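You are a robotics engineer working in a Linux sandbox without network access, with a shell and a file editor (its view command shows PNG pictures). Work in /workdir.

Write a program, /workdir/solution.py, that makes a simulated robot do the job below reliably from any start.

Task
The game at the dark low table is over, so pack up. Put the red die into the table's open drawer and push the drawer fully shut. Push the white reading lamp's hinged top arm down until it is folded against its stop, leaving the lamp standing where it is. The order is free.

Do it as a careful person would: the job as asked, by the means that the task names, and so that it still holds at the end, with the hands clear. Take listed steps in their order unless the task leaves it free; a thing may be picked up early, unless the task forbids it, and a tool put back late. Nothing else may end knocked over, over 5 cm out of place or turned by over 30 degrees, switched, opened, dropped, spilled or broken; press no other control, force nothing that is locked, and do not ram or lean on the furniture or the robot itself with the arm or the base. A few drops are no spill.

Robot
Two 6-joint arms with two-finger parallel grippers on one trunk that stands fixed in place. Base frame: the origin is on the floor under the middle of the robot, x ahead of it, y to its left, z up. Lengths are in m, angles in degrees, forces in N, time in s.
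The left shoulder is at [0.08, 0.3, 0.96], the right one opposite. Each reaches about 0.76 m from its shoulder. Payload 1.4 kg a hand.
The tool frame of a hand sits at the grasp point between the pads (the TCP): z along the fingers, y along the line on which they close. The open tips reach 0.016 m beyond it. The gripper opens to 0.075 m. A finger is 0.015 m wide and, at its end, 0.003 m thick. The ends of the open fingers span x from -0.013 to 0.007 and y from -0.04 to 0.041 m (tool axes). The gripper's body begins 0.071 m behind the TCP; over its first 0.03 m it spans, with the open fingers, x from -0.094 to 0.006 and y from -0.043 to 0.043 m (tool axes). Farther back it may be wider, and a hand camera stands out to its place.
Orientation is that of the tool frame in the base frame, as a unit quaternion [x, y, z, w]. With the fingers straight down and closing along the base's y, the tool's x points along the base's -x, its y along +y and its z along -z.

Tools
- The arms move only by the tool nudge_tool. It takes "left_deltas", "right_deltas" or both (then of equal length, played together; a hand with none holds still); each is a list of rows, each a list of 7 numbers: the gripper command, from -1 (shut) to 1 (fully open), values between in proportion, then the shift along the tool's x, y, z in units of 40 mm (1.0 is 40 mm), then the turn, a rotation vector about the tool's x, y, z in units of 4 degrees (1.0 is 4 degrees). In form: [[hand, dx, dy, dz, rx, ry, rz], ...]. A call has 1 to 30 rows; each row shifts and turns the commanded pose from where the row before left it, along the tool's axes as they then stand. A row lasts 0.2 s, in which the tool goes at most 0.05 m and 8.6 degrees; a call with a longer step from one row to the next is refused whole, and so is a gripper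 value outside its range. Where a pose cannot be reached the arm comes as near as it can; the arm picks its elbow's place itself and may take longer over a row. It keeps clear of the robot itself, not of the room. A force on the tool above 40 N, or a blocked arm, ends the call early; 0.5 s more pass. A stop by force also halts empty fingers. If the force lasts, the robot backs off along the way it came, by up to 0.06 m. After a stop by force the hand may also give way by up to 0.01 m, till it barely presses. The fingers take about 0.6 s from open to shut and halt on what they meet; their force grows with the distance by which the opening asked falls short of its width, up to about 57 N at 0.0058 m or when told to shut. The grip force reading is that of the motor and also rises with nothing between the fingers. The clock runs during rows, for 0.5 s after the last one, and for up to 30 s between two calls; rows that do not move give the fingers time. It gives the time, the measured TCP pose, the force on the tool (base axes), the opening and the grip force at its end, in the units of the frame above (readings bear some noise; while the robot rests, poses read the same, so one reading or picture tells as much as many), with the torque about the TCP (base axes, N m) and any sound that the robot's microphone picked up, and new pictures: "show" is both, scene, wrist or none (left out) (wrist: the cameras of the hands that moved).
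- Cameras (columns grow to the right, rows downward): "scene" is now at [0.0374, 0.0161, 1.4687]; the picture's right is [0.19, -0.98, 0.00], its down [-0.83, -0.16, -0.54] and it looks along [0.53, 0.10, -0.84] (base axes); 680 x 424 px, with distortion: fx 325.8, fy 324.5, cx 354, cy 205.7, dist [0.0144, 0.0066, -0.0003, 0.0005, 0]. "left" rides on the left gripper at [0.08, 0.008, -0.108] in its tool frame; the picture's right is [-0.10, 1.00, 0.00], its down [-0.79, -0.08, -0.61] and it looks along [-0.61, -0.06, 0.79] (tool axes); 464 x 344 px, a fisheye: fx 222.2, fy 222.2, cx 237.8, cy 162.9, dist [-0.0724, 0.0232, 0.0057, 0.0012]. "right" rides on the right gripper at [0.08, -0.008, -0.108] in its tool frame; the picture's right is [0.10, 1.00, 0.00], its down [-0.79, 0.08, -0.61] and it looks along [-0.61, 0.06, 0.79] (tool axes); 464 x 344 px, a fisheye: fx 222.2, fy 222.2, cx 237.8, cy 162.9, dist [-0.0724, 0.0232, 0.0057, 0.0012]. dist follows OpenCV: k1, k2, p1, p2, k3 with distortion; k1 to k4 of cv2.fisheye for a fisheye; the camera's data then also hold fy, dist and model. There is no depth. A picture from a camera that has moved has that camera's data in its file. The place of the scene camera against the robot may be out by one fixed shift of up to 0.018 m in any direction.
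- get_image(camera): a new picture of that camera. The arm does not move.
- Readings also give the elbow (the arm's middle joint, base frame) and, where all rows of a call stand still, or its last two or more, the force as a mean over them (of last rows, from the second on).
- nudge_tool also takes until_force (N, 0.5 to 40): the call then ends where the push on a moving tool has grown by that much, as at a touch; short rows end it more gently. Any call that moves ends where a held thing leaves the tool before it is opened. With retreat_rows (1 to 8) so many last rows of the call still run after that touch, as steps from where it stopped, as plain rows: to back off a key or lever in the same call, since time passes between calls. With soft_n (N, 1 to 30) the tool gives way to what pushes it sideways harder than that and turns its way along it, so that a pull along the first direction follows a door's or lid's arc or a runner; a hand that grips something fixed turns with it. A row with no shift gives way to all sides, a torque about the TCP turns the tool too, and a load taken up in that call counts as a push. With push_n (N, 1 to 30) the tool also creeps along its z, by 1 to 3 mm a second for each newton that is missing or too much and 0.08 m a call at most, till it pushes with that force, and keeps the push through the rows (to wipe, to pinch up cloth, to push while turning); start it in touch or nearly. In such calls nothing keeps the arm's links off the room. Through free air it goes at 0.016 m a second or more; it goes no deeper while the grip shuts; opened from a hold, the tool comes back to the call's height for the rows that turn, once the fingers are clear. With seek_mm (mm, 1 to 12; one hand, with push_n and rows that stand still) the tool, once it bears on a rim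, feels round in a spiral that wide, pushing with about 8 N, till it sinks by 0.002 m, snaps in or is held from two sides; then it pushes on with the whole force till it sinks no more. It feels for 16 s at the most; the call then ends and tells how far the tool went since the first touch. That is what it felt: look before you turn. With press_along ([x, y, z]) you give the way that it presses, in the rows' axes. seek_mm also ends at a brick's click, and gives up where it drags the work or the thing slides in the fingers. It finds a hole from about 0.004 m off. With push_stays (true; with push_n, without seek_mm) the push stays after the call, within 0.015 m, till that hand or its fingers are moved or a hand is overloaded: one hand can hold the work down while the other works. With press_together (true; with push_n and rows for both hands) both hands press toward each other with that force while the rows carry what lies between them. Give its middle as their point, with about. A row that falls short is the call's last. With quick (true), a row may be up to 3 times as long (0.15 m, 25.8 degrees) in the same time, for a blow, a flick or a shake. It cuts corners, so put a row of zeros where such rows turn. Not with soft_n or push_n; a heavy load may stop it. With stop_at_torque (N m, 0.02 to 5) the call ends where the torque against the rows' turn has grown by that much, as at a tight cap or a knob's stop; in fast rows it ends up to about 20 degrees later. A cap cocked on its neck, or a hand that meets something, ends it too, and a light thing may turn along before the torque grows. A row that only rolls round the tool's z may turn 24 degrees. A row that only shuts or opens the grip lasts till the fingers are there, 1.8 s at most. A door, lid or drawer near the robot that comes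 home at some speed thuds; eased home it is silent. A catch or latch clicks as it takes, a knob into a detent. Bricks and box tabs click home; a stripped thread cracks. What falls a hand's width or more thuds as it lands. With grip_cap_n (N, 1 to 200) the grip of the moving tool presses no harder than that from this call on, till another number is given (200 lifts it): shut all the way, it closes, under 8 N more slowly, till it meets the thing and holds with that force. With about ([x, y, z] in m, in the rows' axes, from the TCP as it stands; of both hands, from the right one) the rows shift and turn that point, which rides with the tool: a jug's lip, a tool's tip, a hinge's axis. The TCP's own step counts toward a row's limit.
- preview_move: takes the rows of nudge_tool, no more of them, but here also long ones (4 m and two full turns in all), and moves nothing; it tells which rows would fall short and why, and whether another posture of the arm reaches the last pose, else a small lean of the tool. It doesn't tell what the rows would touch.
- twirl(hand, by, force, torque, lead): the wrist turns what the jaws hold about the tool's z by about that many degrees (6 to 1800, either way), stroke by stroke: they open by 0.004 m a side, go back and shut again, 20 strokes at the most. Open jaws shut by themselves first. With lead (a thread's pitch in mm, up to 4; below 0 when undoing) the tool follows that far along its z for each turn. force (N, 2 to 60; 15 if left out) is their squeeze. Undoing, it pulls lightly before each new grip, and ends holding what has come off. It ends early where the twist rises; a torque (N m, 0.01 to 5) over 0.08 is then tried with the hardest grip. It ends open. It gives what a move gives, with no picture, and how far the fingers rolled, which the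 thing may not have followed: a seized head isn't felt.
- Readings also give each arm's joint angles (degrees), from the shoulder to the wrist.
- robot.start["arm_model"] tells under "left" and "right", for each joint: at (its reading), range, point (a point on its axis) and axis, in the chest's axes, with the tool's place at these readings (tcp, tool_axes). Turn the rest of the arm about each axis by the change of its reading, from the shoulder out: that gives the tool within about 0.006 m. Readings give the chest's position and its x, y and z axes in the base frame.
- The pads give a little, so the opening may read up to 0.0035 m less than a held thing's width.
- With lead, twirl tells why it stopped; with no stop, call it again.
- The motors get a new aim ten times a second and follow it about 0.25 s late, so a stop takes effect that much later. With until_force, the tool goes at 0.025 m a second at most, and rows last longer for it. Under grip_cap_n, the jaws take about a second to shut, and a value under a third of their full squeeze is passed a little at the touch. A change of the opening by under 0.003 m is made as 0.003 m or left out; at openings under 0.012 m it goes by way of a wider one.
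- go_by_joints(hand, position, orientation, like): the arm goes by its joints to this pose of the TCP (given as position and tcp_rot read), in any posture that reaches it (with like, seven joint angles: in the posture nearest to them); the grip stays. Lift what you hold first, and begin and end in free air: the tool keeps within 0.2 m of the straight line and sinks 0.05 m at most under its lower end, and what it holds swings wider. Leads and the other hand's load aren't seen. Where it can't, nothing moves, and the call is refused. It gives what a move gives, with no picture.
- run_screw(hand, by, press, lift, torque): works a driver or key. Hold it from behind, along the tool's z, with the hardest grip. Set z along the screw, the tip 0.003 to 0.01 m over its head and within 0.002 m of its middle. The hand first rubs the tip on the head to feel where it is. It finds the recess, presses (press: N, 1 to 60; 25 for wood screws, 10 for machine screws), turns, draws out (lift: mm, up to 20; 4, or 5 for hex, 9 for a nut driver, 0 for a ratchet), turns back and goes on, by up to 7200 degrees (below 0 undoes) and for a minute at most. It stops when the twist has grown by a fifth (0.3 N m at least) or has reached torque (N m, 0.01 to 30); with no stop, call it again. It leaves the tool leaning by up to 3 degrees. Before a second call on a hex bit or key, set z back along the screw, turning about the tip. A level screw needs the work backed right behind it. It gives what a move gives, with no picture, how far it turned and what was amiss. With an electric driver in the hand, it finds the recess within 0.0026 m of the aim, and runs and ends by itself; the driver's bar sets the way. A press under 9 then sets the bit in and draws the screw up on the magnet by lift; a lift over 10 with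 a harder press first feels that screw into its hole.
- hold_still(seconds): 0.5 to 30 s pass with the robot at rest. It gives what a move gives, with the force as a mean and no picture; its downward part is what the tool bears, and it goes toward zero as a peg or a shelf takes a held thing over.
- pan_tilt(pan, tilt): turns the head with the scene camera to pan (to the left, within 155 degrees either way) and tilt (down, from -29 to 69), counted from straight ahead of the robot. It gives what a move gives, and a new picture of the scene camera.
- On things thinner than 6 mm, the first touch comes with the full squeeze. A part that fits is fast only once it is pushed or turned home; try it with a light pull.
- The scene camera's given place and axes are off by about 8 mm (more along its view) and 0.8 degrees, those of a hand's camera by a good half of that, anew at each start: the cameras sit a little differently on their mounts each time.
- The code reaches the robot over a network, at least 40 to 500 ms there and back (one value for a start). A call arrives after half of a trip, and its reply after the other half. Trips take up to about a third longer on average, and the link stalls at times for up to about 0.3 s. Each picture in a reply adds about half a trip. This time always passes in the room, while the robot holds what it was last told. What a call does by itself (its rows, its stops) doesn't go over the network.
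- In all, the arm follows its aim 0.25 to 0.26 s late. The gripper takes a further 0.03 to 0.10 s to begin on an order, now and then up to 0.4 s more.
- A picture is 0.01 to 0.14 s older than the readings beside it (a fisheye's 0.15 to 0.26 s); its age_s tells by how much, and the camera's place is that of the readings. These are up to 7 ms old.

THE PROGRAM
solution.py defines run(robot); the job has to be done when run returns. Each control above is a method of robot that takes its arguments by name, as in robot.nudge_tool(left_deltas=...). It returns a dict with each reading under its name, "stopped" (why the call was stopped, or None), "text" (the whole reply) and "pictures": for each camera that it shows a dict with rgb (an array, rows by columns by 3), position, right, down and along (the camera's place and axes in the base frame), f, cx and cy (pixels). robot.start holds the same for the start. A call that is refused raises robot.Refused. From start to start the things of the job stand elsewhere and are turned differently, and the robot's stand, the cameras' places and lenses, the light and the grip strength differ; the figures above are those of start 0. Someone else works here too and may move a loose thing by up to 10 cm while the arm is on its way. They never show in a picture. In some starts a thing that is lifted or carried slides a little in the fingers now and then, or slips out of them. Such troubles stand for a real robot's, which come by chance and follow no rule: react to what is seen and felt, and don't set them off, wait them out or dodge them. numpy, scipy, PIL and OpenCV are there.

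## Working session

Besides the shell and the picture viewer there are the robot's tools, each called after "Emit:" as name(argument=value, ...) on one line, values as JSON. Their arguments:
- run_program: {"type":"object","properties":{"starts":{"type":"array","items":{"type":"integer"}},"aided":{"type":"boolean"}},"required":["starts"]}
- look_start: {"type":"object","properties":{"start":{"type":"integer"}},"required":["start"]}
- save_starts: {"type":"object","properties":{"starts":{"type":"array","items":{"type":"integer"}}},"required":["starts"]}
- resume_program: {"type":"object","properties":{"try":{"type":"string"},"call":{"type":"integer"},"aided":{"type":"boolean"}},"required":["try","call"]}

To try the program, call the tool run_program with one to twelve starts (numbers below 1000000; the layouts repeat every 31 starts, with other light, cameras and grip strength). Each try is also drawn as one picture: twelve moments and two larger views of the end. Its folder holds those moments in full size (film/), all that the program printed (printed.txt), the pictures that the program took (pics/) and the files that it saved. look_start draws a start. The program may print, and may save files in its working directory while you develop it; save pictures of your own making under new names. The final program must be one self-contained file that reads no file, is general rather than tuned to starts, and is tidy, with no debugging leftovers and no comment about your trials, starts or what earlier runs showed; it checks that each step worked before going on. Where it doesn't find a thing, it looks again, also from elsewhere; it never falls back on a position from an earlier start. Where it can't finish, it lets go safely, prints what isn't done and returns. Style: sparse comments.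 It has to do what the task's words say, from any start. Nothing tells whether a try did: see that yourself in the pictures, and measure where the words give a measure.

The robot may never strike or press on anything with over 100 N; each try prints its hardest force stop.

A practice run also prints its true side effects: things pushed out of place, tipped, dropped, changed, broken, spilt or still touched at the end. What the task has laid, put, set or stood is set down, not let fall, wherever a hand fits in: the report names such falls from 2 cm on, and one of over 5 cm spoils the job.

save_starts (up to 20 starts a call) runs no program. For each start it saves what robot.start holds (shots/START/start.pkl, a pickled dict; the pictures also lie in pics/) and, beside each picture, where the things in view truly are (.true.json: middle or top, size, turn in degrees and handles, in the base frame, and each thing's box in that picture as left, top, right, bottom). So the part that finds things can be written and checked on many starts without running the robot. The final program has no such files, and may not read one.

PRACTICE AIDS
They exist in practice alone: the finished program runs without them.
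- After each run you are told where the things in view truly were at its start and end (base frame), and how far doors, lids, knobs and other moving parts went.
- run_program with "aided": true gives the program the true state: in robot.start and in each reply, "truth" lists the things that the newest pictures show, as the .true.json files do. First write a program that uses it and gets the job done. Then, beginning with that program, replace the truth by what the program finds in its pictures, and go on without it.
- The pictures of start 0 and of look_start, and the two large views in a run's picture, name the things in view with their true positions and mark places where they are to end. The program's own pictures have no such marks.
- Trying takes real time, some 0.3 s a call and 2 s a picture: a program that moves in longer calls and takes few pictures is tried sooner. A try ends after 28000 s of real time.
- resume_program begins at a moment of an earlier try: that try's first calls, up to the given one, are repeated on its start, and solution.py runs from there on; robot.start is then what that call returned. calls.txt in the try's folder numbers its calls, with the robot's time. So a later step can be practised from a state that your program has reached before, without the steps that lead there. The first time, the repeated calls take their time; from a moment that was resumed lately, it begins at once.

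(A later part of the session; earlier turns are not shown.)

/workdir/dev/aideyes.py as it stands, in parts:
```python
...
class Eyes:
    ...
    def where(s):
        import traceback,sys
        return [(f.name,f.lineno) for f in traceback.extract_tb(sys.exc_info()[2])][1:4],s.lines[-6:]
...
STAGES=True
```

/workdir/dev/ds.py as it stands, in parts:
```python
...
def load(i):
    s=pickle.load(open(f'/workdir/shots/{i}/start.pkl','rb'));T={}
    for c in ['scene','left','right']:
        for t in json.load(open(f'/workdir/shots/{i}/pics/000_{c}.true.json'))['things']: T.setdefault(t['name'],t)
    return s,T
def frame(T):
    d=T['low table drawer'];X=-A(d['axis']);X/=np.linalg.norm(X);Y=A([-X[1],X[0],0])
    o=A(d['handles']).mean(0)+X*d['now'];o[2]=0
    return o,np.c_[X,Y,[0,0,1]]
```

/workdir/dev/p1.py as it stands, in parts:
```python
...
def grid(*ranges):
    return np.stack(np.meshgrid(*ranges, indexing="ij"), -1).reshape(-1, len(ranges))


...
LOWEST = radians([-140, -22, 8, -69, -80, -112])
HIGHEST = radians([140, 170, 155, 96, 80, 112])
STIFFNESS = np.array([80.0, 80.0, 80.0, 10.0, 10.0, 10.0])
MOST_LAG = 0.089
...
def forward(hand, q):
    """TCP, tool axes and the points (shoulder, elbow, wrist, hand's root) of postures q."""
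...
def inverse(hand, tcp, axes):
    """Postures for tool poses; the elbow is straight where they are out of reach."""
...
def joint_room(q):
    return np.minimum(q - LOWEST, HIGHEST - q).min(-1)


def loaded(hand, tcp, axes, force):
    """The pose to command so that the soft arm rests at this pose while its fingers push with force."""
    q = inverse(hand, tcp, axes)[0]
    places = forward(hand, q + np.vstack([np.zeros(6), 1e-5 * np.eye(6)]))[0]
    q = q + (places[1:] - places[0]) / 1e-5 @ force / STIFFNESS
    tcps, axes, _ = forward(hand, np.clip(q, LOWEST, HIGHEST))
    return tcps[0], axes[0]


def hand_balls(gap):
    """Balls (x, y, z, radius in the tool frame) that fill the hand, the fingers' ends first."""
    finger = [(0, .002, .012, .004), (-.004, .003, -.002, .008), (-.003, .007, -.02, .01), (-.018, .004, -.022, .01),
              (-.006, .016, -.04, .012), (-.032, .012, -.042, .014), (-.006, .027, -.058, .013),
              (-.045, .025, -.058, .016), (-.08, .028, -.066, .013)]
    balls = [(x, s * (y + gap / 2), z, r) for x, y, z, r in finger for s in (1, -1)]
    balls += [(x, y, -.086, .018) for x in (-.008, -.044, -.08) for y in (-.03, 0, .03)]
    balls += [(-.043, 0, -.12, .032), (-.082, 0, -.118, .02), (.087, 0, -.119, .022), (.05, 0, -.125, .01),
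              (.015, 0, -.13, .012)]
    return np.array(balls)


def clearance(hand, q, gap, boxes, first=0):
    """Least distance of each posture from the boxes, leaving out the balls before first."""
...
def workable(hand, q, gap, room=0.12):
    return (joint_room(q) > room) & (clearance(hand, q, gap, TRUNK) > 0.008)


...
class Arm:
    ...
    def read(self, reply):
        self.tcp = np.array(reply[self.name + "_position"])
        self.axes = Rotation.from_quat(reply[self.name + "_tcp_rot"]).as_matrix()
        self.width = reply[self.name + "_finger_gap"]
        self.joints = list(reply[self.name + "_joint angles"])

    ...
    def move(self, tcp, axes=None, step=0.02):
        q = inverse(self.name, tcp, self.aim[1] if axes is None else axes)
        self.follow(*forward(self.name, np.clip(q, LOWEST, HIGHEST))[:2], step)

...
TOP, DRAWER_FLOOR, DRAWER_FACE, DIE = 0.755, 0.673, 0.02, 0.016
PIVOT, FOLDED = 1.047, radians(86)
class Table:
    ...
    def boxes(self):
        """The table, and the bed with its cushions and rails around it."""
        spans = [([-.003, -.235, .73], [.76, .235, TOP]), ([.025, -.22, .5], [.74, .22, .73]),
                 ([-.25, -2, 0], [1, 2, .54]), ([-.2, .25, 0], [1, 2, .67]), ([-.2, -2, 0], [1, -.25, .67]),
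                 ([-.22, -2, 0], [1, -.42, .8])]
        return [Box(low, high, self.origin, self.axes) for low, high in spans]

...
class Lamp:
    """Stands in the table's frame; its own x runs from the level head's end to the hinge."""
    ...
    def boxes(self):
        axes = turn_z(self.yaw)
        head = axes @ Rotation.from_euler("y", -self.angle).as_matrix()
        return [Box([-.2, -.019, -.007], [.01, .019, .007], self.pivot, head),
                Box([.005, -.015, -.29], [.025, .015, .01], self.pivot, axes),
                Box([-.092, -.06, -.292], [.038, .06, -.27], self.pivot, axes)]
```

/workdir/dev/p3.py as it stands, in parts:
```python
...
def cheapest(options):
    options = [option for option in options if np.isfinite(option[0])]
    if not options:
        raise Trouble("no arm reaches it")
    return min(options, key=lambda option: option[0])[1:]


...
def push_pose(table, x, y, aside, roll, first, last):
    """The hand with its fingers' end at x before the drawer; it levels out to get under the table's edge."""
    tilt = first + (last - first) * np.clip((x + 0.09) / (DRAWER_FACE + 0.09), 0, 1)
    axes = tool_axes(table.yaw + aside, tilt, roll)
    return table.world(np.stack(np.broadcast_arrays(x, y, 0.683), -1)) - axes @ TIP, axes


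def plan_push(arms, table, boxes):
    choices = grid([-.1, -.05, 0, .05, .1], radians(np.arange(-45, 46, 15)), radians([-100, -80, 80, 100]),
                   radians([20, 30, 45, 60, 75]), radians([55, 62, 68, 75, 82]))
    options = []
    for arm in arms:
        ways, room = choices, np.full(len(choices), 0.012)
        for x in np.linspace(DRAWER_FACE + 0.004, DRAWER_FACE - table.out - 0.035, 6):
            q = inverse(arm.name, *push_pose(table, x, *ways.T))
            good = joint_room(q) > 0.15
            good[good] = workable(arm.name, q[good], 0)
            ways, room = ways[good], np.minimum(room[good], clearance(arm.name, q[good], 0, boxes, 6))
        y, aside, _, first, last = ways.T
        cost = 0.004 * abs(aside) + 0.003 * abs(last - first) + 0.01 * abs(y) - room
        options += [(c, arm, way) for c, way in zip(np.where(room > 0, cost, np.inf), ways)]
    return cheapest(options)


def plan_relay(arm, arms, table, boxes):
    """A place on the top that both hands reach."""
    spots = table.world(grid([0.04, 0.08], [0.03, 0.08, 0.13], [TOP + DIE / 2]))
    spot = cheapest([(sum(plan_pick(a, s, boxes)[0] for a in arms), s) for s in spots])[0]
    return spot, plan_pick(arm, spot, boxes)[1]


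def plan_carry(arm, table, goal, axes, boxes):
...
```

```bash
cd /workdir; cat dev/p4.py; cat dev/aideyes.py; cat dev/lib0.py dev/ds.py dev/mont.py
```

```text
# ---- The job

class Job(Eyes):
    def __init__(self, robot):
        super().__init__(robot)
        self.arms = [Arm(robot, name) for name in SIDE]
        self.busy = None
        self.hinge = 0.5

    def room(self):
        return self.table.boxes() + self.table.drawer_boxes() + self.lamp.boxes()

    def go(self, arm, goal):
        self.busy = arm
        arm.travel(goal, self.room())

    def withdraw(self):
        """Let go, draw the fingers back and put the arm to rest."""
        arm, self.busy = self.busy, None
        if arm is None:
            return
        if arm.gap == 0 and arm.width > 0.008:
            arm.move(arm.tcp, arm.axes, 0.01)
            arm.grip(min(arm.width + 0.025, OPENING))
        ways = [arm.tcp + 0.05 * d / np.linalg.norm(d) for d in (-arm.axes[:, 2], UP - arm.axes[:, 2], UP)]
        q = inverse(arm.name, np.array(ways), arm.axes)
        room = np.minimum(clearance(arm.name, q, arm.gap, self.room()), 0.04) - [0, 0.005, 0.01]
        room[~workable(arm.name, q, arm.gap, 0.02)] = -1
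        if room.max() > 0:
            arm.move(arm.aim[0] + ways[room.argmax()] - arm.tcp)
        arm.travel(arm.rest_posture(), self.room())
        arm.restate()

    def fold_stroke(self, beyond):
        """Hold the head by its sides and push it down, aiming the force at the base so that the lamp stands."""
        lamp = self.lamp
        end = HALFWAY if lamp.angle < HALFWAY - radians(15) else FOLDED
        arm = plan_fold(self.arms, lamp, end)[0]
        arm.gap = OPENING
        if not self.sighted:
            self.go(arm, plan_lamp_view(arm, lamp, self.room()))
            self.sight_lamp(arm)
        _, heading, angles, tilts = plan_fold([arm], lamp, end)

        def pose(angle):
            axes = tool_axes(heading, np.interp(angle, angles, tilts))
            return lamp.on_head(HOLD_AT, angle) - axes @ ON_HEAD, axes

        def held():
            return lamp.angle_of(arm.tcp + arm.axes @ ON_HEAD)

        tcp, axes = pose(lamp.angle)
        self.go(arm, inverse(arm.name, tcp - 0.05 * axes[:, 2], axes)[0])
        arm.settle(tcp - 0.05 * axes[:, 2], axes, 0.005)
        arm.settle(tcp, axes)
        arm.grip(0, 18 if end < FOLDED else 30)
        self.log_stage('gripped', arm)
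        if not 0.028 < arm.width < 0.044:
            self.sighted = False
            raise Trouble("the fingers missed the lamp's head")
        first = before = goal = held()
        last = first - lamp.angle + end + beyond * (end == FOLDED)
        torque = sliding = 0.7 * self.hinge
        for _ in range(60):
            now = held()
            lamp.angle += now - before
            before = now
            torque = np.clip(torque + 3 * (goal - now), 0.2, 3.0)
            if now > goal - radians(1) > first:
                sliding = self.hinge = torque
            self.log_fold(arm, lamp.angle, torque, sliding)
            if now > last or torque >= 3.0 or (last - now < beyond + radians(5) and torque > sliding + 0.9):
                break
            goal = now + np.clip(last + radians(1) - now, radians(2), radians(4))
            aims = [loaded(arm.name, *pose(goal), fold_load(lamp, goal, torque, foot)) for foot in FEET]
            lags = np.array([np.linalg.norm(aim[0] - arm.tcp) for aim in aims])
            arm.move(*aims[np.maximum(lags, MOST_LAG).argmin()], 0.01)
        self.log_stage('pushed', arm)
        arm.move(arm.tcp, arm.axes, 0.012)
        self.log_stage('unloaded', arm)
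        arm.grip(OPENING)
        self.log_stage('opened', arm)

    def fold_lamp(self, attempt):
        self.see_lamp()
        if self.lamp.angle > FOLDED - radians(1.5) and attempt > 0:
            return True
        self.fold_stroke(radians(1 + attempt))

    def pick(self, arm, axes):
        arm.gap = 0.05
        die = self.table.world(self.die)
        self.go(arm, inverse(arm.name, die + 0.07 * UP - axes @ ON_DIE, axes)[0])
        for rise in (0.07, 0.025):
            arm.settle(die + rise * UP - axes @ ON_DIE, axes, 0.004)
            die, expected = self.sight_die(arm, die), die
            if np.linalg.norm(die - expected) > 0.04:
                raise Trouble("the die has been moved")
        arm.settle(die + 0.02 * UP - axes @ ON_DIE, axes)
        for _ in range(3):
            arm.sink(die - axes @ ON_DIE, axes)
            die = self.sight_die(arm, die, resting=True)
            if np.linalg.norm((arm.tcp + arm.axes @ ON_DIE - die)[:2]) < 0.004:
                break
            arm.settle(die + 0.012 * UP - axes @ ON_DIE, axes)
        arm.grip(0)
        arm.settle(np.r_[arm.tcp[:2], arm.tcp[2] + CARRY], axes, 0.004)

    def check_hold(self, arm):
        if not 0.011 < arm.width < 0.025:
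            raise Trouble("the die is not in the fingers")

    def carry(self, arm, spot, axes):
        """Take the die low over the top to spot and set it down there."""
        self.check_hold(arm)
        x, y, _ = self.table.local(spot)
        edge = self.table.world(np.array([max(x, 0.025), y, TOP + DIE / 2 + CARRY])) - axes @ ON_DIE
        tcps, frames = plan_carry(arm, self.table, edge, axes, self.lamp.boxes())
        for tcp, frame in zip(tcps, frames):
            arm.correct(tcp, frame, 0.015)
            self.check_hold(arm)
        arm.settle(np.r_[(spot - axes @ ON_DIE)[:2], edge[2]], axes, 0.004)
        self.check_hold(arm)
        arm.sink(spot - axes @ ON_DIE, axes)
        arm.grip(0.035)
        arm.correct(arm.tcp + 0.04 * UP, axes)

    def put_die(self, attempt):
        self.see_die()
        if self.die[2] < TOP:
            return True
        die, lamp = self.table.world(self.die), self.lamp.boxes()
        side = self.free_side()
        picks = {arm: plan_pick(arm, die, lamp) for arm in self.arms}
        places = {arm: plan_place(arm, self.table, side, self.room()) for arm in self.arms}
        arm = min(self.arms, key=lambda a: picks[a][0] + places[a][0])
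        if np.isfinite(picks[arm][0] + places[arm][0]):
            _, spot, axes = places[arm]
            arm.gap = OPENING
            self.go(arm, inverse(arm.name, spot + 0.14 * UP - axes @ ON_DIE, axes)[0])
            spot = self.table.local(spot)
            self.sight_drawer(arm)
            spot = self.table.world(spot)
        else:
            arm = cheapest([(picks[a][0], a) for a in self.arms])[0]
            spot, axes = plan_relay(arm, self.arms, self.table, lamp)
        self.pick(arm, picks[arm][1])
        self.carry(arm, spot, axes)

    def shut_drawer(self, attempt):
        table = self.table
        if attempt:
            self.see_drawer()
            if self.home and table.out < 0.01:
                return True
        self.home = False
        arm, way = plan_push(self.arms, table, table.boxes() + self.lamp.boxes())
        arm.gap = 0
        ahead = table.axes[:, 0]
        goal = DRAWER_FACE - table.out - 0.03
        tcp, axes = push_pose(table, goal, *way)
        self.go(arm, inverse(arm.name, tcp, axes)[0])
        arm.settle(tcp, axes, 0.003)
        bias, force, sliding, still = arm.aim[0] - tcp, 0.0, 0.0, 0
        bias -= ahead * (bias @ ahead)
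        for _ in range(60):
            now = table.local(arm.tcp + arm.axes @ TIP)[0]
            astray = push_pose(table, now, *way)[0] - arm.tcp
            bias = np.clip(bias + 0.5 * astray, -0.025, 0.025)
            force = np.clip(force + 180 * (goal - now), 0, 45)
            still = still + 1 if goal - now > 0.007 else 0
            sliding = sliding if still else force
            self.log_push(arm, now, force, astray)
            near = now > DRAWER_FACE - 0.015
            if still > 2 and (force >= 45 or near and force > sliding + 12) or now > DRAWER_FACE + 0.025:
                self.home = near and still > 2
                break
            goal = now + 0.01
            aim = loaded(arm.name, *push_pose(table, goal, *way), force * ahead)
            if np.linalg.norm(aim[0] + bias - arm.tcp) > MOST_LAG:
                self.home = near and still > 2
                break
            arm.move(aim[0] + bias, aim[1], 0.008)
        table.out = max(DRAWER_FACE - now, 0.0)
        arm.move(*push_pose(table, now - 0.03, *way), 0.012)

    def keep_at(self, step, attempts):
        """Repeat a step, which looks first and tells when it finds its work done."""
        for attempt in range(attempts):
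            try:
                if step(attempt):
                    return True
            except (Trouble, self.robot.Refused) as trouble:
                print("Trying again:", trouble, self.where())
            self.withdraw()
        return False


def run(robot):
    job = Job(robot)
    for arm in job.arms:
        arm.stow()
    job.survey()
    print(job.keep_at(job.fold_lamp, 6), job.keep_at(job.put_die, 6), job.keep_at(job.shut_drawer, 4))
import pickle
N=[0]
def things(r):
    return {x['name']:x for x in (r.get('truth') or [])}
class Eyes:
    def __init__(s,robot):
        s.robot=robot;s.T=things(robot.start);s.sighted=False;s.home=False;s.lines=[]
    def save(s,tag,r,arm=None):
        s.T.update(things(r));N[0]+=1
        pickle.dump(dict(tag=tag,pics=r['pictures'],truth=dict(s.T),fresh=list(things(r)),arm=arm and (arm.name,arm.tcp,arm.axes,arm.width)),open('k%03d_%s.pkl'%(N[0],tag),'wb'))
    def scene(s,tag): s.save(tag,s.robot.get_image(camera='scene'))
    def wrist(s,tag,arm):
        arm.read(s.robot.hold_still(seconds=.5));s.save(tag,s.robot.get_image(camera=arm.name),arm)
    def survey(s):
        d=s.T['low table drawer'];X=-np.array(d['axis']);X/=np.linalg.norm(X);o=np.mean(d['handles'],0)+X*d['now']
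        s.table=Table(o[0],o[1],np.arctan2(X[1],X[0]),.12);c=o+X*.12
        s.save('first',s.robot.pan_tilt(pan=0,tilt=46))
        for a in s.arms: s.wrist('rest',a)
        s.robot.pan_tilt(pan=float(np.degrees(np.arctan2(c[1],c[0]))),tilt=46)
    def see_lamp(s):
        s.scene('lamp');h=s.T['reading lamp head'];p=s.table.local(np.array(h['pivot']));ax=h['axis']
        s.lamp=Lamp(s.table,p[0],p[1],np.arctan2(-ax[0],ax[1])-s.table.yaw,-radians(h['now']))
        print('lamp',p.round(3),np.degrees(s.lamp.turn).round(),h['now'],'|',' '.join(s.lines[-5:]));s.lines=[]
    def sight_lamp(s,arm): s.wrist('wlamp',arm);s.sighted=True
    def see_die(s):
        s.scene('die');s.die=s.table.local(np.array(s.T['dice']['centre']));print('die',s.die.round(3))
    def sight_die(s,arm,die,resting=False):
        s.wrist('wdie'+'R'*resting,arm);d=np.array(s.T['dice']['centre'])
        if resting: print('rest',((arm.tcp+arm.axes@ON_DIE-d)*1000).round(1))
        return d
    def sight_drawer(s,arm): s.wrist('wdrawer',arm)
    def see_drawer(s):
        s.scene('drawer');s.table.out=s.T['low table drawer']['now'];print('drawer',s.table.out,s.home,' '.join(s.lines[::3]+s.lines[-3:]));s.lines=[]
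    def free_side(s): return -1
    def log_fold(s,arm,a,tq,sl):
        t=''
        if a>radians(78) and s.robot.start.get('x',1):
            s.scene('mid');h=s.T['reading lamp head'];t='(%.1f p%.0f)'%(-h['now'],1000*(s.table.local(np.array(h['pivot']))[0]-s.lamp.place[0]))
        s.lines.append('%.1f%s t%.1f L%.0f r%.0f'%(np.degrees(a),t,tq,1000*np.linalg.norm(arm.aim[0]-arm.tcp),1000*np.linalg.norm(arm.tcp+arm.axes@ON_HEAD-s.lamp.pivot)))
    def log_push(s,arm,x,f,astray): s.lines.append('%.0f:%.0fN z%.0f'%(1000*x,f,-1000*astray[2]))
    def where(s):
        import traceback,sys
        return [(f.name,f.lineno) for f in traceback.extract_tb(sys.exc_info()[2])][1:4],s.lines[-6:]
    def log_stage(s,tag,arm):
        if not STAGES: return
        s.scene('mid');h=s.T['reading lamp head'];ax=h['axis'];q=inverse(arm.name,arm.tcp,arm.axes)[0]
        print(' ',tag,h['now'],((s.table.local(np.array(h['pivot']))-s.lamp.place)*1000).round(),'yaw %.0f'%np.degrees(np.arctan2(-ax[0],ax[1])-s.table.yaw),'tcp',((arm.tcp-s.lamp.pivot)@s.table.axes*1000).round(),'q',np.degrees(q).round(),'dq',np.degrees(arm.posture()-q).round())
STAGES=True
import numpy as np, cv2, pickle
from scipy.spatial.transform import Rotation as Rot, Slerp
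A=np.array
def tool(head,tilt,roll=0):
    return Rot.from_euler('ZYZ',[head,180-tilt,roll],degrees=True).as_matrix()
L1,L2,L3,WZ,WX=0.264,0.2523,0.0738,0.1667,0.0433
def ik(hand,p,R):
    s=1 if hand=='left' else -1
    w=p-R[:,2]*WZ-R[:,0]*WX
    az=np.arctan2(w[1]-0.3*s,w[0]-0.06)
    r=A([np.cos(az),np.sin(az),0]);n=A([-np.sin(az),np.cos(az),0]);z=R[:,2]
    yaw=np.arcsin(np.clip(z@n,-1,1)); pit=np.arctan2(z[2],z@r)
    if pit>np.pi/2: pit-=2*np.pi
    d=r*np.cos(pit)+A([0,0,np.sin(pit)])
    j5=w-L3*d; sh=A([0.06,0.3*s,0.96])+0.02*r
    a,b=(j5-sh)@r,j5[2]-0.96; D=np.hypot(a,b)
    c=(D*D-L1*L1-L2*L2)/(2*L1*L2)
    if abs(c)>1: return None
    bend=np.arccos(c); up=np.arctan2(b,a)+np.arctan2(L2*np.sin(bend),L1+L2*np.cos(bend))
    fore=up-bend
    x0=np.cross(n,d)
    roll=np.arctan2(R[:,1]@(-x0),R[:,0]@x0)
    q=np.degrees([-s*az,np.pi/2-up,0,bend,fore-pit,s*yaw,-s*roll])+[0,0,0,13.8,-13.8,90,0]
    return q
def fk(m,q):
    T=np.eye(4)
    for a,at,pt,ax in zip(q,m['at'],m['point'],m['axis']):
        ax=A(ax,float)
        if not ax.any(): continue
        R=Rot.from_rotvec(ax/np.linalg.norm(ax)*np.radians(a-at)).as_matrix();M=np.eye(4);M[:3,:3]=R;M[:3,3]=A(pt)-R@A(pt);T=T@M
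    return T[:3,:3]@A(m['tcp'])+T[:3,3]+[0,0,.96],T[:3,:3]@A(m['tool_axes']).T
def pose(r,h): return A(r[h+'_position']),Rot.from_quat(r[h+'_tcp_rot']).as_matrix()
def rows(p0,R0,p1,R1,g,step=0.03,astep=7):
    rv=Rot.from_matrix(R0.T@R1).as_rotvec()
    n=int(max(1,np.ceil(np.linalg.norm(p1-p0)/step),np.ceil(np.degrees(np.linalg.norm(rv))/astep)))
    out=[];R=R0;dR=Rot.from_rotvec(rv/n).as_matrix()
    for i in range(n):
        out.append([float(g)]+list(map(float,R.T@(p1-p0)/n/0.04))+list(map(float,np.degrees(rv/n)/4)));R=R@dR
    return out
def project(c,P):
    M=A([c['right'],c['down'],c['along']]);q=(np.atleast_2d(P)-c['position'])@M.T;k=c['dist']
    if c['model']=='fisheye':
        r=np.hypot(q[:,0],q[:,1])+1e-12;t=np.arctan2(r,q[:,2]);s=t*(1+k[0]*t**2+k[1]*t**4+k[2]*t**6+k[3]*t**8)/r
        x,y=q[:,0]*s,q[:,1]*s
    else:
        x,y=q[:,0]/q[:,2],q[:,1]/q[:,2];r=x*x+y*y;s=1+k[0]*r+k[1]*r*r+k[4]*r**3
        x,y=x*s+2*k[2]*x*y+k[3]*(r+2*x*x),y*s+k[2]*(r+2*y*y)+2*k[3]*x*y
    return np.c_[c['f']*x+c['cx'],c['fy']*y+c['cy']]
def rays(c,uv):
    uv=np.atleast_2d(uv).astype(float);K=A([[c['f'],0,c['cx']],[0,c['fy'],c['cy']],[0,0,1]]);k=A(c['dist'],float)
    if c['model']=='fisheye':
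        x=(uv[:,0]-c['cx'])/c['f'];y=(uv[:,1]-c['cy'])/c['fy'];r=np.hypot(x,y)+1e-12;t=r.copy()
        for _ in range(12): t=r/(1+k[0]*t**2+k[1]*t**4+k[2]*t**6+k[3]*t**8)
        d=np.c_[x/r*np.sin(t),y/r*np.sin(t),np.cos(t)]
    else:
        u=cv2.undistortPoints(uv[:,None],K,k)[:,0];d=np.c_[u,np.ones(len(u))];d/=np.linalg.norm(d,axis=1)[:,None]
    return d@A([c['right'],c['down'],c['along']])
def onplane(c,uv,z):
    d=rays(c,uv);return c['position']+d*((z-c['position'][2])/d[:,2])[:,None]
from lib0 import *
import json
def load(i):
    s=pickle.load(open(f'/workdir/shots/{i}/start.pkl','rb'));T={}
    for c in ['scene','left','right']:
        for t in json.load(open(f'/workdir/shots/{i}/pics/000_{c}.true.json'))['things']: T.setdefault(t['name'],t)
    return s,T
def frame(T):
    d=T['low table drawer'];X=-A(d['axis']);X/=np.linalg.norm(X);Y=A([-X[1],X[0],0])
    o=A(d['handles']).mean(0)+X*d['now'];o[2]=0
    return o,np.c_[X,Y,[0,0,1]]
import sys
from PIL import Image
def mont(files,out,cols=2,scale=1.0,gamma=0.6,crop=None):
    ims=[Image.open(f).convert('RGB') for f in files]
    if crop: ims=[i.crop(crop) for i in ims]
    ims=[i.resize((int(i.width*scale),int(i.height*scale)),Image.LANCZOS).point(lambda v:int(255*(v/255)**gamma)) for i in ims]
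    w=max(i.width for i in ims);h=max(i.height for i in ims)
    im=Image.new('RGB',(w*cols,h*((len(ims)+cols-1)//cols)))
    for j,i in enumerate(ims): im.paste(i,((j%cols)*w,(j//cols)*h))
    im.save(out)
if __name__=='__main__':
    mont(sys.argv[3:],'/workdir/pics/m.png',int(sys.argv[1]),float(sys.argv[2]))
```

```bash
cd /workdir; cat runs/017_start7/printed.txt; ls runs/017_start7 | head -60; du -sh runs/017_start7; df -h /workdir | tail -1
```

```text
lamp [ 0.184 -0.1    1.047] 0.0 -0.0 | 
  gripped -0.1 [-1.  0.  0.] yaw 1 tcp [-183.    1.   11.] q [ 28.  44.  24.  58.  14. -10.] dq [-0. -1. -2.  1.  0.  0.]
  pushed -58.0 [-1.  0.  0.] yaw 1 tcp [ -96.    5. -146.] q [30. 24. 25. 31. 13. -9.] dq [ 0. -4.  1.  6. -1.  1.]
  unloaded -58.5 [-1.  0.  0.] yaw 1 tcp [ -95.    5. -143.] q [30. 25. 26. 29. 14. -9.] dq [ 0. -1. -2.  2. -0.  0.]
  opened -58.5 [-1.  0.  0.] yaw 1 tcp [ -96.    5. -141.] q [30. 25. 26. 30. 13. -9.] dq [ 0. -1. -1.  1. -0. -0.]
lamp [ 0.183 -0.1    1.047] 1.0 -58.5 | 47.8 t1.4 L63 r175 51.3 t1.4 L70 r175 54.9 t1.5 L79 r175 58.8 t1.5 L83 r175 61.6 t1.4 L82 r175
  gripped -58.5 [-1. -0.  0.] yaw 2 tcp [ -97.    0. -128.] q [31. 25. 23. 34. 10. -6.] dq [ 0. -0.  0. -0. -1.  0.]
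  pushed -86.0 [9. 1. 1.] yaw -0 tcp [ -15.    7. -151.] q [ 32.   4.  14. -11.  11.  -1.] dq [ 0. -4.  1.  8. -1.  1.]
  unloaded -86.0 [8. 1. 1.] yaw -1 tcp [ -17.    6. -156.] q [ 32.   4.  15. -10.  12.  -2.] dq [ 0. -0. -1. -1. -0.  0.]
  opened -86.0 [1. 1. 0.] yaw -1 tcp [ -16.    6. -153.] q [ 32.   4.  14. -10.  12.  -2.] dq [ 0. -0.  0. -1. -0.  0.]
lamp [ 0.184 -0.099  1.047] -1.0 -86.0 | 74.0 t1.2 L80 r163 77.6 t1.3 L81 r162 81.8(80.7 p-1) t1.2 L84 r162 86.3(85.3 p0) t1.2 L78 r162 89.8(86.0 p9) t1.2 L99 r151
die [0.168 0.139 0.763]
Trying again: the die has been moved ([('put_die', 669), ('pick', 620)], [])
die [0.232 0.211 0.763]
rest [1.  0.2 0.5]
die [-0.014 -0.041  0.681]
drawer 0.1198 False -129:0N z0 -105:1N z-10 -103:6N z-8 -103:6N z-8 -103:8N z-7 -103:10N z-6
drawer 0.0 True -131:0N z-1 -106:1N z-5 -104:6N z-6 -77:7N z16 -45:6N z2 -15:6N z0 14:6N z-7 22:11N z-9 21:9N z-9 22:11N z-9 22:12N z-8
True True True
calls.txt
film
film.png
k001_first.pkl
k002_rest.pkl
k003_rest.pkl
k004_lamp.pkl
k005_wlamp.pkl
k006_mid.pkl
k007_mid.pkl
k008_mid.pkl
k009_mid.pkl
k010_lamp.pkl
k011_mid.pkl
k012_mid.pkl
k013_mid.pkl
k014_mid.pkl
k015_mid.pkl
k016_mid.pkl
k017_mid.pkl
k018_lamp.pkl
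k019_die.pkl
k020_wdrawer.pkl
k021_wdie.pkl
k022_die.pkl
k023_wdrawer.pkl
k024_wdie.pkl
k025_wdie.pkl
k026_wdieR.pkl
k027_die.pkl
k028_drawer.pkl
k029_drawer.pkl
pics
printed.txt
solution.py
37M	runs/017_start7
/dev/vda        252G  2.3G   79G   3% /
```

```bash
cd /workdir; cat dev/t7.py dev/t6.py; tail -60 runs/017_start7/calls.txt | cut -c1-250
```

```text
import time
exec(open('p1.py').read()+open('p3.py').read())
from ds import load,frame
class A_:
    def __init__(s,n): s.name=n
arms=[A_('left'),A_('right')]
seen=set()
for i in range(31):
    s,T=load(i);o,M=frame(T);t=Table(o[0],o[1],np.arctan2(M[1,0],M[0,0]),.12);l=Lamp(t,.184,-.1,0,0);die=np.array(T['dice']['centre'])
    t0=time.time();out='%d '%i;key=tuple(o.round(2));D=lambda a:np.degrees(a).round()
    if key not in seen:
        for a0,a1 in ((0,HALFWAY),(HALFWAY,FOLDED)):
            l.angle=a0;arm,hd,an,ti=plan_fold(arms,l,a1);out+='%s%d '%(arm.name[0],D(hd-l.yaw))
            if a0==0:
                q=plan_lamp_view(arm,l,t.boxes()+l.boxes());p,R,_=forward(arm.name,q);out+='view %s t%d '%(((p[0]-l.on_head(HOLD_AT,0))@t.axes).round(2),D(np.arccos(-R[0,2,2])))
    l.angle=FOLDED
    for arm in arms:
        c,R=plan_pick(arm,die,l.boxes())
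        if not np.isfinite(c): continue
        out+='| %s pick t%d '%(arm.name[0],D(np.arccos(-R[2,2])))
        c2,sp,R=plan_place(arm,t,-1,t.boxes()+t.drawer_boxes()+l.boxes());q=inverse(arm.name,sp-R@ON_DIE,R)
        e=Rotation.from_matrix(t.axes.T@R).as_euler('ZYZ')
        out+='place %s h%d t%d r%d cl%.3f '%(t.local(sp)[:2].round(3),D(e[0]),180-D(e[1]),D(e[2]),clearance(arm.name,q,.03,t.boxes()+t.drawer_boxes())[0]) if np.isfinite(c2) else 'NO '
    if key not in seen:
        arm,w=plan_push(arms,t,t.boxes()+l.boxes());0 and 'push %s %.2f %s cl %.3f'%(arm.name,w[0],D(w[1:]),clearance(arm.name,inverse(arm.name,*push_pose(t,.024,*w)),0,t.boxes(),6)[0])
    seen.add(key);print(out,'%.1fs'%(time.time()-t0))
from p1 import *
from ds import load,frame
def layouts(ids=range(31)):
    for i in ids:
        s,T=load(i);o,M=frame(T);t=Table(o[0],o[1],np.arctan2(M[1,0],M[0,0]),.12);yield i,t,Lamp(t,.184,-.1,0,0),t.local(np.array(T['dice']['centre']))
if __name__=='__main__':
  for i,t,l,d in layouts([0,1,6,7,8,10,15,18,21,22,26,27]):
    l.angle=FOLDED;res=[]
    for hand in SIDE:
        g=grid(np.arange(-.1,.101,.05),radians(np.arange(-45,46,15)),radians([-105,-90,-75,0,75,90,105]),radians(np.arange(20,90,10)),radians(np.arange(50,91,5)))
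        g=g[g[:,3]<=g[:,4]];y,hd,roll,t0,t1=g.T
        good=np.ones(len(g),bool);cl=np.ones(len(g))
        for X,f in [(-.135,0),(-.1,0),(-.06,.5),(-.02,1),(.025,1)]:
            R=tool_axes(t.yaw+hd,t0+f*(t1-t0),roll);q=inverse(hand,t.world(np.c_[X+0*y,y,.682+0*y])-R@TIP,R)
            good&=workable(hand,q,0);cl=np.minimum(cl,clearance(hand,q,0,t.boxes()+l.boxes(),6))
            t.out=max(.02-X,0);cl=np.minimum(cl,clearance(hand,q,0,t.drawer_boxes(),6)+.012)
        sc=np.where(good,np.minimum(cl,.012),-1)-.002*abs(hd)-.001*(t1-t0)
        k=sc.argmax();res.append('%s cl %.3f y%.2f hd%.0f roll%.0f t%.0f-%.0f'%(hand,cl[k] if good[k] else -1,y[k],*np.degrees(g[k,1:])))
    print(i,res)
145 206.3 s nudge_tool
146 207.2 s nudge_tool
147 208.2 s nudge_tool
148 209.3 s nudge_tool
149 210.2 s nudge_tool
150 211.9 s nudge_tool
151 213.2 s nudge_tool
152 220.1 s nudge_tool
153 221.4 s nudge_tool
154 222.3 s go_by_joints
155 222.5 s get_image
156 229.8 s nudge_tool
157 231.0 s nudge_tool
158 231.9 s nudge_tool
159 233.1 s nudge_tool
160 234.2 s nudge_tool
161 235.3 s nudge_tool
162 236.4 s nudge_tool
163 237.5 s nudge_tool
164 238.6 s nudge_tool
165 239.8 s nudge_tool
166 240.9 s nudge_tool
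167 243.2 s nudge_tool
168 244.5 s nudge_tool
169 251.2 s nudge_tool
170 252.6 s nudge_tool
171 253.5 s go_by_joints
172 253.7 s get_image
173 261.0 s nudge_tool
174 262.1 s nudge_tool
175 263.0 s nudge_tool
176 263.9 s nudge_tool
177 265.0 s nudge_tool
178 266.2 s nudge_tool
179 267.3 s nudge_tool
180 268.4 s nudge_tool
181 269.5 s nudge_tool
182 270.7 s nudge_tool
183 271.9 s nudge_tool
184 273.2 s nudge_tool
185 274.4 s nudge_tool
186 275.7 s nudge_tool
187 276.8 s nudge_tool
188 277.9 s nudge_tool
189 279.0 s nudge_tool
190 280.2 s nudge_tool
191 281.3 s nudge_tool
192 282.4 s nudge_tool
193 283.5 s nudge_tool
194 284.6 s nudge_tool
195 285.8 s nudge_tool
196 286.9 s nudge_tool
197 288.0 s nudge_tool
198 289.1 s nudge_tool
199 291.4 s nudge_tool
200 292.8 s nudge_tool
201 299.5 s nudge_tool
202 300.8 s nudge_tool
203 301.7 s go_by_joints
204 301.9 s get_image
```

```bash
cd /workdir/dev; python3 - <<'E'
import re
s=open('p1.py').read()
old=s[s.index('def loaded('):s.index('def hand_balls')]
new='''def give(hand, q, force):
    """How far the soft joints yield in postures q when the fingers push with force."""
    q = np.atleast_2d(q)
    moved = forward(hand, (q[:, None] + 1e-5 * np.eye(6)).reshape(-1, 6))[0].reshape(-1, 6, 3)
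    return (moved - forward(hand, q)[0][:, None]) / 1e-5 @ force / STIFFNESS


def loaded(hand, tcp, axes, force):
    """The pose to command so that the soft arm rests at this pose while its fingers push with force."""
    q = inverse(hand, tcp, axes)
    tcps, axes, _ = forward(hand, np.clip(q + give(hand, q, force), LOWEST, HIGHEST))
    return tcps[0], axes[0]


'''
open('p1.py','w').write(s.replace(old,new))
s=open('p3.py').read()
old=s[s.index('def plan_push('):s.index('def plan_relay')]
new='''def plan_push(arms, table, boxes):
    """The arm and the way to hold it that is stiffest against the drawer and clear of the table."""
    choices = grid([-.1, -.05, 0, .05, .1], radians(np.arange(-45, 46, 15)), radians([-100, -80, 80, 100]),
                   radians([20, 30, 40, 50, 60, 75]), radians([55, 62, 68, 75, 82]))
    options = []
    for arm in arms:
        ways, room, lag = choices, np.full(len(choices), 0.012), np.zeros(len(choices))
        for x in np.linspace(DRAWER_FACE + 0.004, DRAWER_FACE - table.out - 0.035, 6):
            tcp, axes = push_pose(table, x, *ways.T)
            q = inverse(arm.name, tcp, axes)
            good = joint_room(q) > 0.15
            good[good] = workable(arm.name, q[good], 0)
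            ways, q = ways[good], q[good]
            room = np.minimum(room[good], clearance(arm.name, q, 0, boxes, 6))
            pushed = q + give(arm.name, q, 12 * table.axes[:, 0])
            lag = np.maximum(lag[good], np.linalg.norm(forward(arm.name, pushed)[0] - tcp[good], axis=1))
            lag[~workable(arm.name, pushed, 0, 0)] += 0.05
        y, aside, _, first, last = ways.T
        cost = 0.004 * abs(aside) + 0.003 * abs(last - first) + 0.01 * abs(y) + 0.3 * lag - room
        options += [(c, arm, way) for c, way in zip(np.where(room > 0, cost, np.inf), ways)]
    return cheapest(options)


'''
open('p3.py','w').write(s.replace(old,new))
E
cat > t9.py <<'E'
import time
exec(open('p1.py').read()+open('p3.py').read())
from ds import load,frame
class A_:
    def __init__(s,n): s.name=n
arms=[A_('left'),A_('right')]
for i in range(31):
    s,T=load(i);o,M=frame(T);t=Table(o[0],o[1],np.arctan2(M[1,0],M[0,0]),.12);l=Lamp(t,.184,-.1,0,FOLDED)
    t0=time.time();arm,w=plan_push(arms,t,t.boxes()+l.boxes());L=[]
    for x in (-.1,-.04,.02):
        p,R=push_pose(t,x,*w);L.append(round(1000*np.linalg.norm(loaded(arm.name,p,R,12*t.axes[:,0])[0]-p)))
    print(i,o[:2].round(2),round(np.degrees(t.yaw)),arm.name,w[0],np.degrees(w[1:]).round(),'cl %.3f'%clearance(arm.name,inverse(arm.name,*push_pose(t,.024,*w)),0,t.boxes(),6)[0],L,'%.1f'%(time.time()-t0))
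E
python3 t9.py
```

```text
0 [ 0.58 -0.06] 45 right -0.1 [  0. 100.  75.  82.] cl 0.023 [35, 39, 41] 0.6
1 [0.51 0.01] 45 right -0.1 [ 15. 100.  75.  82.] cl 0.018 [36, 40, 41] 0.7
2 [ 0.58 -0.06] 45 right -0.1 [  0. 100.  75.  82.] cl 0.023 [35, 39, 41] 0.6
3 [0.51 0.01] 45 right -0.1 [ 15. 100.  75.  82.] cl 0.018 [36, 40, 41] 0.6
4 [0.51 0.01] 45 right -0.1 [ 15. 100.  75.  82.] cl 0.018 [36, 40, 41] 0.6
5 [0.51 0.01] 45 right -0.1 [ 15. 100.  75.  82.] cl 0.018 [36, 40, 41] 0.7
6 [ 0.58 -0.16] -45 right -0.1 [   0. -100.   60.   75.] cl 0.016 [32, 27, 25] 0.4
7 [0.51 0.08] 45 left 0.1 [-15. 100.  60.  75.] cl 0.017 [36, 30, 25] 0.7
8 [ 0.47 -0.15] 0 right 0.1 [ -15. -100.   40.   82.] cl 0.018 [52, 38, 32] 0.4
9 [0.51 0.01] 45 right -0.1 [ 15. 100.  75.  82.] cl 0.018 [36, 40, 41] 0.6
10 [ 0.51 -0.02] -45 left 0.1 [ -15. -100.   75.   82.] cl 0.018 [37, 40, 41] 0.6
11 [ 0.58 -0.06] 45 right -0.1 [  0. 100.  75.  82.] cl 0.023 [35, 39, 41] 0.6
12 [0.51 0.01] 45 right -0.1 [ 15. 100.  75.  82.] cl 0.018 [36, 40, 41] 0.7
13 [0.51 0.01] 45 right -0.1 [ 15. 100.  75.  82.] cl 0.018 [36, 40, 41] 0.6
14 [ 0.58 -0.16] -45 right -0.1 [   0. -100.   60.   75.] cl 0.016 [32, 27, 25] 0.4
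15 [ 0.44 -0.16] -45 right 0.0 [  15. -100.   60.   75.] cl 0.017 [36, 30, 25] 0.6
16 [0.51 0.01] 45 right -0.1 [ 15. 100.  75.  82.] cl 0.018 [36, 40, 41] 0.6
17 [ 0.51 -0.02] -45 left 0.1 [ -15. -100.   75.   82.] cl 0.018 [37, 40, 41] 0.6
18 [ 0.51 -0.06] 45 right -0.05 [ 15. 100.  75.  82.] cl 0.018 [31, 36, 39] 0.5
19 [ 0.58 -0.06] 45 right -0.1 [  0. 100.  75.  82.] cl 0.023 [35, 39, 41] 0.6
20 [ 0.51 -0.02] -45 left 0.1 [ -15. -100.   75.   82.] cl 0.018 [37, 40, 41] 0.6
21 [ 0.44 -0.09] -45 right 0.0 [  15. -100.   50.   68.] cl 0.011 [46, 40, 34] 0.5
22 [ 0.58 -0.2 ] 45 right 0.0 [  0. 100.  75.  82.] cl 0.023 [24, 29, 33] 0.4
23 [0.51 0.01] 45 right -0.1 [ 15. 100.  75.  82.] cl 0.018 [36, 40, 41] 0.6
24 [0.51 0.01] 45 right -0.1 [ 15. 100.  75.  82.] cl 0.018 [36, 40, 41] 0.6
25 [0.51 0.01] 45 right -0.1 [ 15. 100.  75.  82.] cl 0.018 [36, 40, 41] 0.6
26 [ 0.42 -0.2 ] 0 right 0.1 [ -15. -100.   20.   75.] cl 0.010 [72, 50, 30] 0.2
27 [ 0.51 -0.23] -45 right -0.1 [   0. -100.   60.   75.] cl 0.016 [24, 18, 17] 0.3
28 [ 0.44 -0.09] -45 right 0.0 [  15. -100.   50.   68.] cl 0.011 [46, 40, 34] 0.5
29 [0.51 0.01] 45 right -0.1 [ 15. 100.  75.  82.] cl 0.018 [36, 40, 41] 0.6
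30 [0.51 0.01] 45 right -0.1 [ 15. 100.  75.  82.] cl 0.018 [36, 40, 41] 0.6
```

```bash
cd /workdir/dev; python3 - <<'E'
s=open('p4.py').read()
s=s.replace('''            arm.move(*aims[np.maximum(lags, MOST_LAG).argmin()], 0.01)
''','''            if lags.min() > MOST_LAG + 0.006:
                break
            arm.move(*aims[np.maximum(lags, MOST_LAG).argmin()], 0.01)
''')
open('p4.py','w').write(s)
s=open('aideyes.py').read()
s=s.replace("if a>radians(78) and s.robot.start.get('x',1):","if a>radians(78) and STAGES:").replace('STAGES=True','STAGES=False')
s=s.replace("print('lamp',p.round(3),np.degrees(s.lamp.turn).round(),h['now'],'|',' '.join(s.lines[-5:]))","print('lamp',p.round(3),np.degrees(s.lamp.turn).round(),h['now'],'|',' '.join(s.lines[-3:]))")
open('aideyes.py','w').write(s)
E
cat p1.py aideyes.py p3.py p4.py > ../solution.py
```

```text
(no output)
```

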